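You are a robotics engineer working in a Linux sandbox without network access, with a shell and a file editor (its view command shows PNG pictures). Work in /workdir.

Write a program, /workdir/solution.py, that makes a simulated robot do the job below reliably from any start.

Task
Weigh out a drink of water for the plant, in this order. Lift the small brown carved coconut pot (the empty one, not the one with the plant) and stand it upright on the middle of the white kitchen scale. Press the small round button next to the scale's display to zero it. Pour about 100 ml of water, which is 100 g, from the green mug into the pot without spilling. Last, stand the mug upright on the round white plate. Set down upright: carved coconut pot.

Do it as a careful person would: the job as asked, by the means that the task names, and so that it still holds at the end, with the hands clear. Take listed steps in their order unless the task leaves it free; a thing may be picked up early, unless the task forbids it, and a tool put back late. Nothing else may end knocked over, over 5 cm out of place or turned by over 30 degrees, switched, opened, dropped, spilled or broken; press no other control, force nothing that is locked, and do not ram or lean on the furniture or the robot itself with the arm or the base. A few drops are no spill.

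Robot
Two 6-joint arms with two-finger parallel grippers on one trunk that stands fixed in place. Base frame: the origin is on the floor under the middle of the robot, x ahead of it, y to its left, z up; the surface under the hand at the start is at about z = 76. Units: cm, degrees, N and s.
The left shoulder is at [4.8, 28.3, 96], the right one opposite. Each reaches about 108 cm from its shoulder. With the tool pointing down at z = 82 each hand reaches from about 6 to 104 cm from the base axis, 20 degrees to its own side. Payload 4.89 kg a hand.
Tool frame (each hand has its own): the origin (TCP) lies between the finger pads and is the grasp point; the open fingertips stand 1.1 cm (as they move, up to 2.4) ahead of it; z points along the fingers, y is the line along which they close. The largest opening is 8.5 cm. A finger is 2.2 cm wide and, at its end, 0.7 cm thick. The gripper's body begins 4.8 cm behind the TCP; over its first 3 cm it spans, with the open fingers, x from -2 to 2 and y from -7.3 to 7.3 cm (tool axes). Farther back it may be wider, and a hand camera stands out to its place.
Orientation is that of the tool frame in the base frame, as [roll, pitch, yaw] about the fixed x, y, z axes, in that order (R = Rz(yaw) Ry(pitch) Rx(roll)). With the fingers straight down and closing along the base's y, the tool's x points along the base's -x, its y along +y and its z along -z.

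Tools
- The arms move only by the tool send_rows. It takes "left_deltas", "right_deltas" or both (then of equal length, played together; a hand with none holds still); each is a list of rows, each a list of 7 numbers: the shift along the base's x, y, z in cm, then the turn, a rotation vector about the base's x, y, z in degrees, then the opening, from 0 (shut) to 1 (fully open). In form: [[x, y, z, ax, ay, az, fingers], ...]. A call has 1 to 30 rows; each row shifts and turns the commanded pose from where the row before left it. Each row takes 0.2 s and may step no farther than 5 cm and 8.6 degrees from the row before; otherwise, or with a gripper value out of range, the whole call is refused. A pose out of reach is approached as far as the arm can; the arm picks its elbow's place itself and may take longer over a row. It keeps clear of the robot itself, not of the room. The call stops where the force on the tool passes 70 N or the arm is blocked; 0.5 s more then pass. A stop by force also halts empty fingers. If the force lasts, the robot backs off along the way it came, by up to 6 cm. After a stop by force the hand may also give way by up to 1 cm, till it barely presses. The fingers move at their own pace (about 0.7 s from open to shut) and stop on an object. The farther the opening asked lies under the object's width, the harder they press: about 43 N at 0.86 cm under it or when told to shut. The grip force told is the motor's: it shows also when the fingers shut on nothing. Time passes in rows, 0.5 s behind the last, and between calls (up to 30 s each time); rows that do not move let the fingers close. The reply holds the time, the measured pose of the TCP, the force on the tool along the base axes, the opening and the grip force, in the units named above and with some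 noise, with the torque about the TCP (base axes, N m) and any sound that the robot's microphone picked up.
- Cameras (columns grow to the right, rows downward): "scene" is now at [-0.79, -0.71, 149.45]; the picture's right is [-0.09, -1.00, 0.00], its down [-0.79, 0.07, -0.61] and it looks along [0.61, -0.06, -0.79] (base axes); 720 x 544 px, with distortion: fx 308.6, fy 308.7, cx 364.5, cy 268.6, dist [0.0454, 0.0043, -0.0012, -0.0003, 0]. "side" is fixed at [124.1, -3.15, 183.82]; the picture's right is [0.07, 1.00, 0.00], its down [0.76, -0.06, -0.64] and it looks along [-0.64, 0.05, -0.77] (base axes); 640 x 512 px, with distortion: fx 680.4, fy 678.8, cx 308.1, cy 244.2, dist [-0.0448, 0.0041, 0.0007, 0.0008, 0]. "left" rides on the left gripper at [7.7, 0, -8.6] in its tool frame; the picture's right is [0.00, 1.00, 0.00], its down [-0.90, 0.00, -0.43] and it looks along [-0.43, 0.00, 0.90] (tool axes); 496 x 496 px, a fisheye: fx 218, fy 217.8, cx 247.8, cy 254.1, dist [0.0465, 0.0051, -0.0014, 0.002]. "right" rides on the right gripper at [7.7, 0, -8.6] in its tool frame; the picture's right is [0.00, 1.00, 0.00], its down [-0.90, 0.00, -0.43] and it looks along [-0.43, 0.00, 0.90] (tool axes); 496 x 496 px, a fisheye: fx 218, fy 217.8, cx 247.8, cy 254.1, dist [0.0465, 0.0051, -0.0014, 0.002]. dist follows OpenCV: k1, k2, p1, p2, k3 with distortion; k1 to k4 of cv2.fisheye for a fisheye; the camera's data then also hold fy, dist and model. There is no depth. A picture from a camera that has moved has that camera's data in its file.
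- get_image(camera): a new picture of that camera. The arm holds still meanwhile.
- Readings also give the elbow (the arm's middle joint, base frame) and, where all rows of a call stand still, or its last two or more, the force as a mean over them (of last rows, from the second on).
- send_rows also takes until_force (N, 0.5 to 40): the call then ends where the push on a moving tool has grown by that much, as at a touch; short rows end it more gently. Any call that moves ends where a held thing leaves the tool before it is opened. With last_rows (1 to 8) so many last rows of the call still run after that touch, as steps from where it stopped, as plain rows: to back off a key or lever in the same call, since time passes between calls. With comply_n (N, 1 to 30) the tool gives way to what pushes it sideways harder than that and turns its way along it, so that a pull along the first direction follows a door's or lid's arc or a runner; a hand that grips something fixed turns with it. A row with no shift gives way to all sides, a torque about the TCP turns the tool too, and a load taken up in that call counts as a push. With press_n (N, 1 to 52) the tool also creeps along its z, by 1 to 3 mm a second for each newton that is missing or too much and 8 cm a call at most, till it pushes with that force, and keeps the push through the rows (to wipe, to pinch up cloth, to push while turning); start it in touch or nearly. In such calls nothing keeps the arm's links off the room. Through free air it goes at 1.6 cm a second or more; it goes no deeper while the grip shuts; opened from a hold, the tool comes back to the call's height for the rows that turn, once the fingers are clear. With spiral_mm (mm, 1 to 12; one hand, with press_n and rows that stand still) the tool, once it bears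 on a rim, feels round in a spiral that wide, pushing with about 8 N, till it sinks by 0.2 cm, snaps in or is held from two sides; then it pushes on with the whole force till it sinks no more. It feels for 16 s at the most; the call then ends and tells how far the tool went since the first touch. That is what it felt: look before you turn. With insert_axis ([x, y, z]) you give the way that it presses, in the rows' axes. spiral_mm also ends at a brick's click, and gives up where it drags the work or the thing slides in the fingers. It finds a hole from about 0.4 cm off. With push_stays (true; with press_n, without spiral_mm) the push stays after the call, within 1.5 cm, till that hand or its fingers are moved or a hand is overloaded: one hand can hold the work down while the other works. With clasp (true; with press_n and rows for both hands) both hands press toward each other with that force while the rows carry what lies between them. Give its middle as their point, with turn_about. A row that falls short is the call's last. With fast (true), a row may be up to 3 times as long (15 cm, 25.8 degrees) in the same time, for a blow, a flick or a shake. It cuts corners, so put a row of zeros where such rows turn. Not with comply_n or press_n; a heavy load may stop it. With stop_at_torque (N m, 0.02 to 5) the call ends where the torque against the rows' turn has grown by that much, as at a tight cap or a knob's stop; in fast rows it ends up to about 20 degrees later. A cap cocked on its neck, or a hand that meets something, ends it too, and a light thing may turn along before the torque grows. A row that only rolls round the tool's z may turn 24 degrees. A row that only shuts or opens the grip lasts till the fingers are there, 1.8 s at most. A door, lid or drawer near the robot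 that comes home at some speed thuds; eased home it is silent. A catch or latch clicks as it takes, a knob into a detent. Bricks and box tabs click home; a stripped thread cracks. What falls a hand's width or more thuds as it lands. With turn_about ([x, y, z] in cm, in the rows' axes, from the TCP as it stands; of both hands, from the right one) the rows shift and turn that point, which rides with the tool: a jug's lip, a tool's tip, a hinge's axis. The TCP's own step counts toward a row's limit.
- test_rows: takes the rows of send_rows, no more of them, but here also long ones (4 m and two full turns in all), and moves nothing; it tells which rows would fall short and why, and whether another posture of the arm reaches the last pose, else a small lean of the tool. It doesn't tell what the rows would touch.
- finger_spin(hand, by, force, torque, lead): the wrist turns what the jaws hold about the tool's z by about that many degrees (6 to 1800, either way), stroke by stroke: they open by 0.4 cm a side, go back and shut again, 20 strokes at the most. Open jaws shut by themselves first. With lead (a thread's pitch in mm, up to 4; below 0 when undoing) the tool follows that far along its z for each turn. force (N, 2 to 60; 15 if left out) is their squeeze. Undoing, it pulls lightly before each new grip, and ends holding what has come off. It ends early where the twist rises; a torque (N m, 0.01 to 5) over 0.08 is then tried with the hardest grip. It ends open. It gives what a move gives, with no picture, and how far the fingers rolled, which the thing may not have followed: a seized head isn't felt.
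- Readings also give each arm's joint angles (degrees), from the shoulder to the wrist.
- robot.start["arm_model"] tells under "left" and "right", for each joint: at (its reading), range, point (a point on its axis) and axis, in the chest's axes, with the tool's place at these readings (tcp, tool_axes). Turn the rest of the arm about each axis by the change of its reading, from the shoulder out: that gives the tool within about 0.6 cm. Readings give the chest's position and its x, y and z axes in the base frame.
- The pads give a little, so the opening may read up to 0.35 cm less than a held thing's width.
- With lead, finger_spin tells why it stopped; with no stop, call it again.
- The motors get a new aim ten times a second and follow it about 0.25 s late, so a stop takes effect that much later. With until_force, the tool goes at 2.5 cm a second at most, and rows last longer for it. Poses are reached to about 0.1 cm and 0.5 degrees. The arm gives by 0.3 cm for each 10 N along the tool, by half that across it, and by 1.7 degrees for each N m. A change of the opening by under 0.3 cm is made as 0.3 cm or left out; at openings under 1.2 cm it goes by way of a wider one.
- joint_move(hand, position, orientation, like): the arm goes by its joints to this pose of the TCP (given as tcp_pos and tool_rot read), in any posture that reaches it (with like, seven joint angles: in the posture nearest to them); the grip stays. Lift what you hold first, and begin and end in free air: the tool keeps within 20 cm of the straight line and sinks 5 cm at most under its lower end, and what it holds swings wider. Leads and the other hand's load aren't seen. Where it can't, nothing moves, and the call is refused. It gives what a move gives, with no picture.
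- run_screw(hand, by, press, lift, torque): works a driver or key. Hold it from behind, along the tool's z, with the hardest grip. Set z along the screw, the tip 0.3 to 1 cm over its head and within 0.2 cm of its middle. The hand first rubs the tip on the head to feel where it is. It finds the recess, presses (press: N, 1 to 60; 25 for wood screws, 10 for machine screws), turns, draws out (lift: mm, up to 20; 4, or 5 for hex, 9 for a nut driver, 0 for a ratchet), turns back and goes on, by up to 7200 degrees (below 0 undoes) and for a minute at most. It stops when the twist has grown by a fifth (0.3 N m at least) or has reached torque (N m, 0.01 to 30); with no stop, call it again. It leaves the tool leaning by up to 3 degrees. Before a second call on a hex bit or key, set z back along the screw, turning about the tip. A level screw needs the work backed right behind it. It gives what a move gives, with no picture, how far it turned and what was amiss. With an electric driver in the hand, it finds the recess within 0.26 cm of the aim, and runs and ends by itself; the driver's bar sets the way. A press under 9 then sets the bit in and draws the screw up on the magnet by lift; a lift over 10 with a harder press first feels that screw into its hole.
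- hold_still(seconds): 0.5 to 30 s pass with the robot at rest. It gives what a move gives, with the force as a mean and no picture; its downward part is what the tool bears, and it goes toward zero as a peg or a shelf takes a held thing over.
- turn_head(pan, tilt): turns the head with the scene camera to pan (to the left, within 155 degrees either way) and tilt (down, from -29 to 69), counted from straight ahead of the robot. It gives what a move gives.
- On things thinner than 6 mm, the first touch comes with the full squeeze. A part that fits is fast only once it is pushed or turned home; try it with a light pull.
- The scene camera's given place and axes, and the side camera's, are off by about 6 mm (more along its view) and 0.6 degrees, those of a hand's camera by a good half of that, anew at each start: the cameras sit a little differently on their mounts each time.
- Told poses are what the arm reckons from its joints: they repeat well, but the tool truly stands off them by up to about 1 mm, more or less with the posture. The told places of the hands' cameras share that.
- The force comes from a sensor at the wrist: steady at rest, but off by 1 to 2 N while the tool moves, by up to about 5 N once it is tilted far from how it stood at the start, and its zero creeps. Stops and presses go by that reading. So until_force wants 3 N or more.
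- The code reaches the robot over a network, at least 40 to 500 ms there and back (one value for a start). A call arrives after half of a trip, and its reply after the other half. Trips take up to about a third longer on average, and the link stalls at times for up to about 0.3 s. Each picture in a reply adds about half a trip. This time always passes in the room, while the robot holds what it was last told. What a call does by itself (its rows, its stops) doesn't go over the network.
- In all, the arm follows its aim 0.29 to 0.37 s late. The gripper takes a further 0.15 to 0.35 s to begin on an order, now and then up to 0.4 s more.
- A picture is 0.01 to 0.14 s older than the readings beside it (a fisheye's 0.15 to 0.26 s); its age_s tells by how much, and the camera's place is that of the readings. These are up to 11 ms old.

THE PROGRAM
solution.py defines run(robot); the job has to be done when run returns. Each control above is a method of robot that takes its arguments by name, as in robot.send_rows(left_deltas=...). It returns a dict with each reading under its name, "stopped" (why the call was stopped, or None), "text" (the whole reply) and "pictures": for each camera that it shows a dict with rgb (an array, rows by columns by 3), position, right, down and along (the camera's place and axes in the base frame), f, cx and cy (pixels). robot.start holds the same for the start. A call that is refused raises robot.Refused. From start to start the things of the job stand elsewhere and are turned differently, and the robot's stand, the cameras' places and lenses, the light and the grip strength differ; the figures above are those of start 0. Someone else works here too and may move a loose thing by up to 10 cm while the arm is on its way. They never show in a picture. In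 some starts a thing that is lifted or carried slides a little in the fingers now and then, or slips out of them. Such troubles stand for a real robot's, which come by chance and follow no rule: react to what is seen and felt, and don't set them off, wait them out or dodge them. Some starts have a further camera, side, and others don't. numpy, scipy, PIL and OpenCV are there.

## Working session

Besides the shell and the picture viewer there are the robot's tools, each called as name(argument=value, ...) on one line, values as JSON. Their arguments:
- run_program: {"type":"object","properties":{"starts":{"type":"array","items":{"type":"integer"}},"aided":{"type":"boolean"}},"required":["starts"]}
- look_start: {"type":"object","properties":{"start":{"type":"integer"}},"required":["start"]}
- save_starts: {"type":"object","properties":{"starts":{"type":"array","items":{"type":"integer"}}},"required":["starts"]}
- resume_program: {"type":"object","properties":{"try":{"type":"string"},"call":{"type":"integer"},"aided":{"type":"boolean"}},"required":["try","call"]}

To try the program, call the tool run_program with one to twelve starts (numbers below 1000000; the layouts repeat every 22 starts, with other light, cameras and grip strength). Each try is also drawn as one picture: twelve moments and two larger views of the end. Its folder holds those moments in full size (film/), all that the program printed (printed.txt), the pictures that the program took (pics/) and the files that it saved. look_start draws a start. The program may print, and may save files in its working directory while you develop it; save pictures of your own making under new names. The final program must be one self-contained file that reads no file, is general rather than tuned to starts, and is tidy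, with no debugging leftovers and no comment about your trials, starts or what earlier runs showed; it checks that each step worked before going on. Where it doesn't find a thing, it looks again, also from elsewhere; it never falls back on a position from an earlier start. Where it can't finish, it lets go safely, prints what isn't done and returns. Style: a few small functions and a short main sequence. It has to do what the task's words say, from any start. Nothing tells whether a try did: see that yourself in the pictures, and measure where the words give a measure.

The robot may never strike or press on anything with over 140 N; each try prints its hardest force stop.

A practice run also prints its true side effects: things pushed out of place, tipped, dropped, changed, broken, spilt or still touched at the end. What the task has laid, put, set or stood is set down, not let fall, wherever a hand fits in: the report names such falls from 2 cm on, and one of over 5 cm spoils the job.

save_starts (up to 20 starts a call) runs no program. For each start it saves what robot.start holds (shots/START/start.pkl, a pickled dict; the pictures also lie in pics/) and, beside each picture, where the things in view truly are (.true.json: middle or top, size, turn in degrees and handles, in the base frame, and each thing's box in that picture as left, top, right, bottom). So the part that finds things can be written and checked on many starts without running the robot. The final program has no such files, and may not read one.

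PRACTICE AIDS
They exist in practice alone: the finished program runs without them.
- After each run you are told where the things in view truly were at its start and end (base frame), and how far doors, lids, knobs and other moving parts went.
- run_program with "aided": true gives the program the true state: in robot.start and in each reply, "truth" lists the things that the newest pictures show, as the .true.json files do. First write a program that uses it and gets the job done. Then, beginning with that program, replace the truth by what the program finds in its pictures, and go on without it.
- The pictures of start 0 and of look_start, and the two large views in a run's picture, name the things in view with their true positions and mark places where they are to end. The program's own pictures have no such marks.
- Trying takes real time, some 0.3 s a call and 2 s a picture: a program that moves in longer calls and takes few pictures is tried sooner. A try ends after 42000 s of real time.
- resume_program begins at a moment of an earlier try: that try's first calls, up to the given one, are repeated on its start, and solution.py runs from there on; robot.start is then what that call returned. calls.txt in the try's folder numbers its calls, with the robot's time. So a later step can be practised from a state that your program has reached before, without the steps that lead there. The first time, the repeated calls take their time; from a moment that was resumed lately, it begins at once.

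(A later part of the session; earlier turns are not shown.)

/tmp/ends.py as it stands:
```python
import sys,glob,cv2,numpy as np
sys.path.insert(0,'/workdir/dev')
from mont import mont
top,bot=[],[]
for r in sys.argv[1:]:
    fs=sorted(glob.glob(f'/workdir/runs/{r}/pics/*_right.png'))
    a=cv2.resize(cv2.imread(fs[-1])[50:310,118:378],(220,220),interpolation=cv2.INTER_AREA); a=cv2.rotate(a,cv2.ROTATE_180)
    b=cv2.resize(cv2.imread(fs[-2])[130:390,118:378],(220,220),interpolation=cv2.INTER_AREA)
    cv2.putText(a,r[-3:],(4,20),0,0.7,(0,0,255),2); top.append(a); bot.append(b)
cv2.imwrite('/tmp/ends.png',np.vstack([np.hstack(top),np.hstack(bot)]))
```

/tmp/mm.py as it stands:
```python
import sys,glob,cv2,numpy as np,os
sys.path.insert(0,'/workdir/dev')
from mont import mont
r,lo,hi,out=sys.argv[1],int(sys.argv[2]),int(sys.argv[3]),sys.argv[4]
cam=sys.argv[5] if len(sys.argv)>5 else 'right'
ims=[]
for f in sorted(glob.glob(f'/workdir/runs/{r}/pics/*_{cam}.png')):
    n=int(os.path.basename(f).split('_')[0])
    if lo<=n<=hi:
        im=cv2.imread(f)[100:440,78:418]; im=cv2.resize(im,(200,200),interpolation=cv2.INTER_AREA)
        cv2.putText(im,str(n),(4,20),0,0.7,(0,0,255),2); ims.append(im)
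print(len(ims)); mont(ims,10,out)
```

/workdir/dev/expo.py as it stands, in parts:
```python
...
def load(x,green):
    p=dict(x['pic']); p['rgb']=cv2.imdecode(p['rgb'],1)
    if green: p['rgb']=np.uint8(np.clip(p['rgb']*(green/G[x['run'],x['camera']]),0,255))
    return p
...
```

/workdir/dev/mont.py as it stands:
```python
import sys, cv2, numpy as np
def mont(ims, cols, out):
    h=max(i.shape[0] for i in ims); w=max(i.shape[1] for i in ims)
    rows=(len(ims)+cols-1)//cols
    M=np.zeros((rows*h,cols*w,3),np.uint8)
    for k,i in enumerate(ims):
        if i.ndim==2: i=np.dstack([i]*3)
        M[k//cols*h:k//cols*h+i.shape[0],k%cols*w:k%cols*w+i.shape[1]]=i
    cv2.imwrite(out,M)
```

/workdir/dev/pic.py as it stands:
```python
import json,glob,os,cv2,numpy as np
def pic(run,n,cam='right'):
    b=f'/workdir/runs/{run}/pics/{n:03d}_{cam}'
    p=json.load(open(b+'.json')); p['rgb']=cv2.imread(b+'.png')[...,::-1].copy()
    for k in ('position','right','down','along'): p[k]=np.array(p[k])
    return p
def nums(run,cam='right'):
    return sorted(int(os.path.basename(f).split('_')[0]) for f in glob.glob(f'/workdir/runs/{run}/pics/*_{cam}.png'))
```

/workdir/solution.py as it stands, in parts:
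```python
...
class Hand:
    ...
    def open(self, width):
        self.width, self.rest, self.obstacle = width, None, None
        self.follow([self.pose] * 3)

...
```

```bash
cd /workdir; cmp solution.py runs/052_start199/solution.py && echo same; python3 /tmp/ends.py 052_start{199,200,201,202,203,204}; cp /tmp/ends.png /tmp/e1.png; python3 /tmp/ends.py 052_start{205,206,207,208,209,210}; python3 -c "
import cv2,numpy as np; cv2.imwrite('/tmp/ends.png',np.vstack([cv2.imread('/tmp/e1.png'),cv2.imread('/tmp/ends.png')]))"; cd dev; python3 holds.py /tmp/h.pkl $(ls ../runs | grep ^052_) >/dev/null; python3 - <<'E'
import pickle
from pic import nums
for r,o in pickle.load(open('/tmp/h.pkl','rb')).items():
    grips=[n for n,p,h in o if h and p[2]<82.6]
    tips=sum(1 for n,p,h in o if h and p[4]<2 and p[2]>94)//2
    print(r,'left pics',len(nums(r,'left')),'mug grips at',grips,'tips',tips,'min lean/depth',min(h[1] for n,p,h in o if h),min(h[0][2] for n,p,h in o if h and not 86.5<p[2]<90))
    if len(grips)>1: print('   ',' '.join(f"{n}:z{p[2]:.0f}:{h[1]:.0f}/{h[0][2]:.1f}" if h else f'{n}:-' for n,p,h in o)[:700])
E
python3 /tmp/mm.py 052_start205 60 200 /tmp/a.png left; python3 /tmp/mm.py 052_start207 60 200 /tmp/b.png left; python3 -c "
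import cv2,numpy as np
a,b=cv2.imread('/tmp/a.png'),cv2.imread('/tmp/b.png'); w=max(a.shape[1],b.shape[1])
cv2.imwrite('/tmp/x.png',np.vstack([np.pad(i,((0,6),(0,w-i.shape[1]),(0,0))) for i in (a,b)]))"; grep -nE 'open\(|pickle|truth|start [0-9]' ../solution.py
```

```text
same
052_start199 left pics 11 mug grips at [158] tips 3 min lean/depth 10.0 2.0
052_start200 left pics 11 mug grips at [154] tips 2 min lean/depth 25.0 3.42
052_start201 left pics 11 mug grips at [158] tips 2 min lean/depth 24.8 2.93
052_start202 left pics 11 mug grips at [152] tips 2 min lean/depth 19.0 2.39
052_start203 left pics 10 mug grips at [151] tips 2 min lean/depth 13.7 1.38
052_start204 left pics 11 mug grips at [152] tips 2 min lean/depth 19.3 2.13
052_start205 left pics 12 mug grips at [179, 251] tips 2 min lean/depth 9.0 0.82
    179:z82:26/2.3 182:z85:26/2.3 185:z85:19/2.1 189:z85:19/2.1 192:z85:19/2.1 195:z85:14/1.7 198:z85:15/1.7 202:z85:15/1.7 205:z85:12/1.4 208:z85:9/0.8 223:- 230:- 233:- 237:- 244:- 251:z82:25/2.3 255:z85:25/2.3 258:z85:24/2.2 262:z96:19/1.9 265:z96:18/1.9 269:z96:18/1.9 271:z96:18/1.9 274:z98:18/1.9 276:z98:18/1.9 280:z96:20/1.9 282:z96:20/1.9 286:z96:20/1.9 289:z96:20/1.9 291:z96:19/1.9 294:z98:20/1.9 296:z98:20/1.9 301:z96:19/1.9 303:z96:19/1.9 306:z96:19/1.9 311:z85:19/1.9 314:z85:19/1.9 318:z86:19/1.9 323:- 331:-
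052_start206 left pics 11 mug grips at [155] tips 2 min lean/depth 24.1 2.91
052_start207 left pics 11 mug grips at [156, 310] tips 4 min lean/depth 8.3 1.16
    156:z82:26/2.4 159:z85:25/2.4 162:z85:25/2.3 166:z85:24/2.3 169:z85:24/2.3 172:z85:24/2.3 175:z85:24/2.3 179:z85:25/2.3 182:z85:25/2.3 186:z96:25/2.3 190:z96:25/2.3 193:z96:25/2.3 195:z96:25/2.3 198:z98:24/2.2 200:z98:24/2.2 205:z96:23/2.0 207:z96:23/2.0 210:z96:23/2.0 213:z96:23/2.0 215:z96:23/2.0 219:z98:23/2.0 221:z98:23/2.0 225:z96:20/1.9 227:z96:20/1.9 231:z96:19/1.9 234:z96:19/1.9 236:z96:19/1.9 239:z98:14/1.7 242:z96:15/1.7 246:z96:15/1.7 249:z96:16/1.7 251:z96:16/1.7 254:z98:12/1.5 257:z96:8/1.2 261:z96:8/1.2 264:z96:8/1.2 283:- 290:- 293:- 297:- 302:- 310:z82:27/2.2 313:z85:28/2.2 316:z85:28/2.2 319:z85:28/2.2 322:z85:28/2.2 326:z85:28/2.2 329:z85:28/2.2 332:z85:28/2.2 336:z96:28/2.
052_start208 left pics 11 mug grips at [150] tips 2 min lean/depth 24.6 3.05
052_start209 left pics 11 mug grips at [155] tips 3 min lean/depth 11.0 1.66
052_start210 left pics 11 mug grips at [149] tips 2 min lean/depth 24.4 3.0
6
5
412:    def open(self, width):
421:            self.open(self.width)
429:        self.open(self.width)
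448:        self.open(self.width)
556:    hand.open(1.9)
600:    hand.open(0)
662:    hand.open(8.5)
```

View /tmp/ends.png

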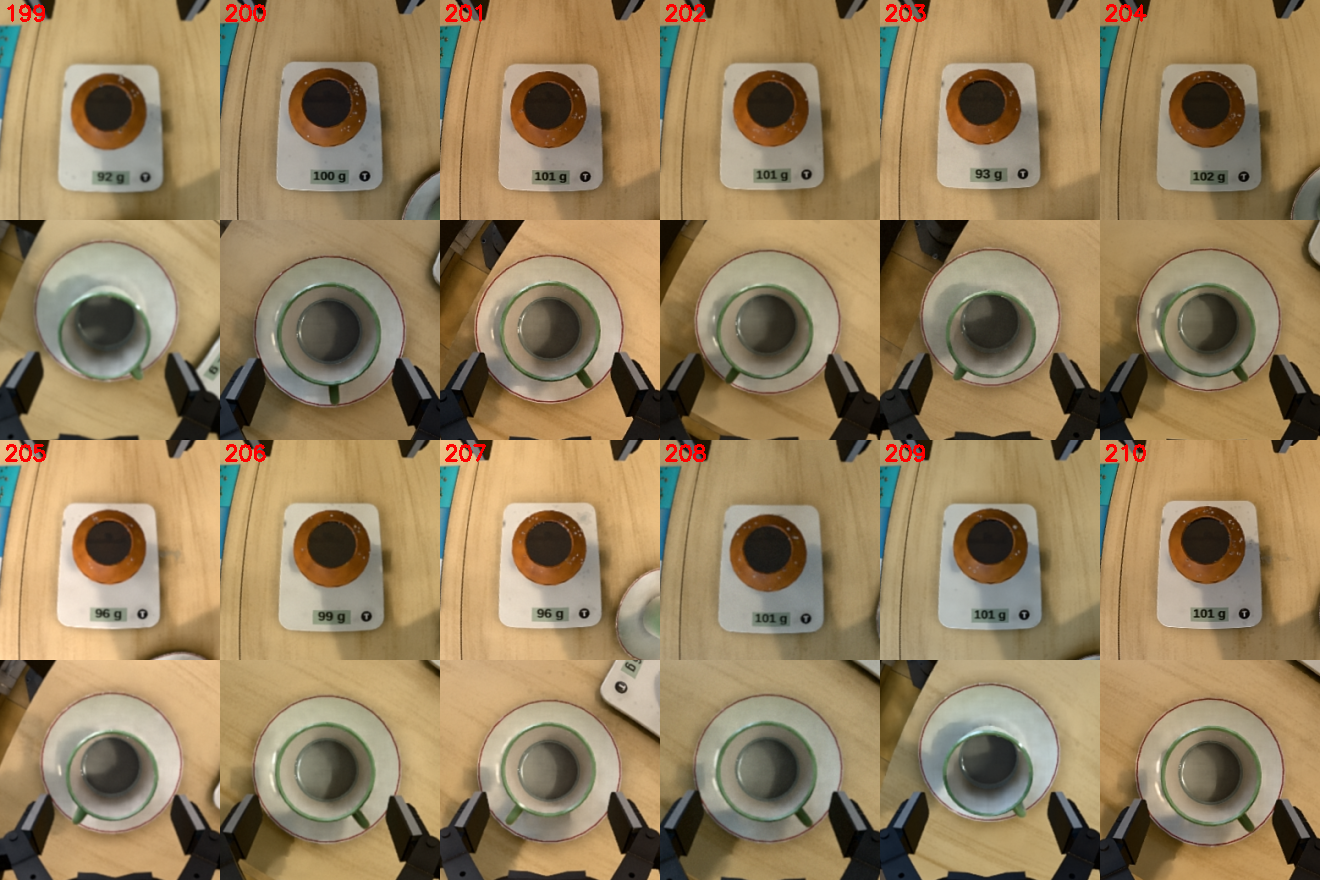

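View /tmp/x.png

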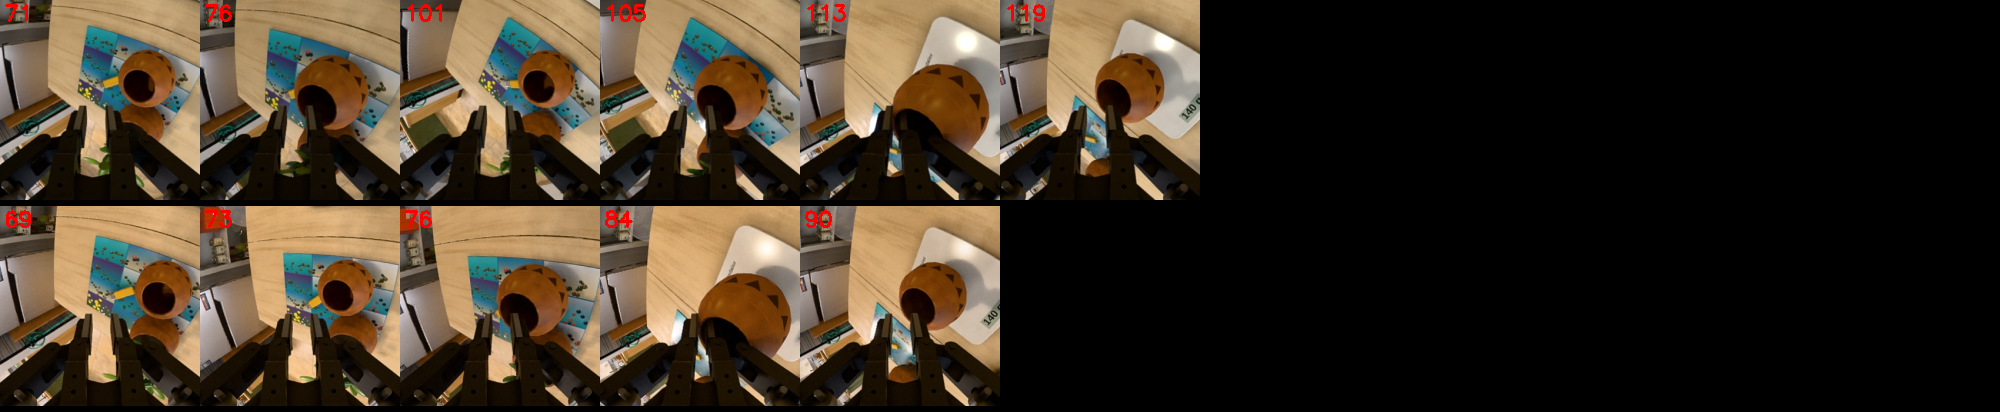

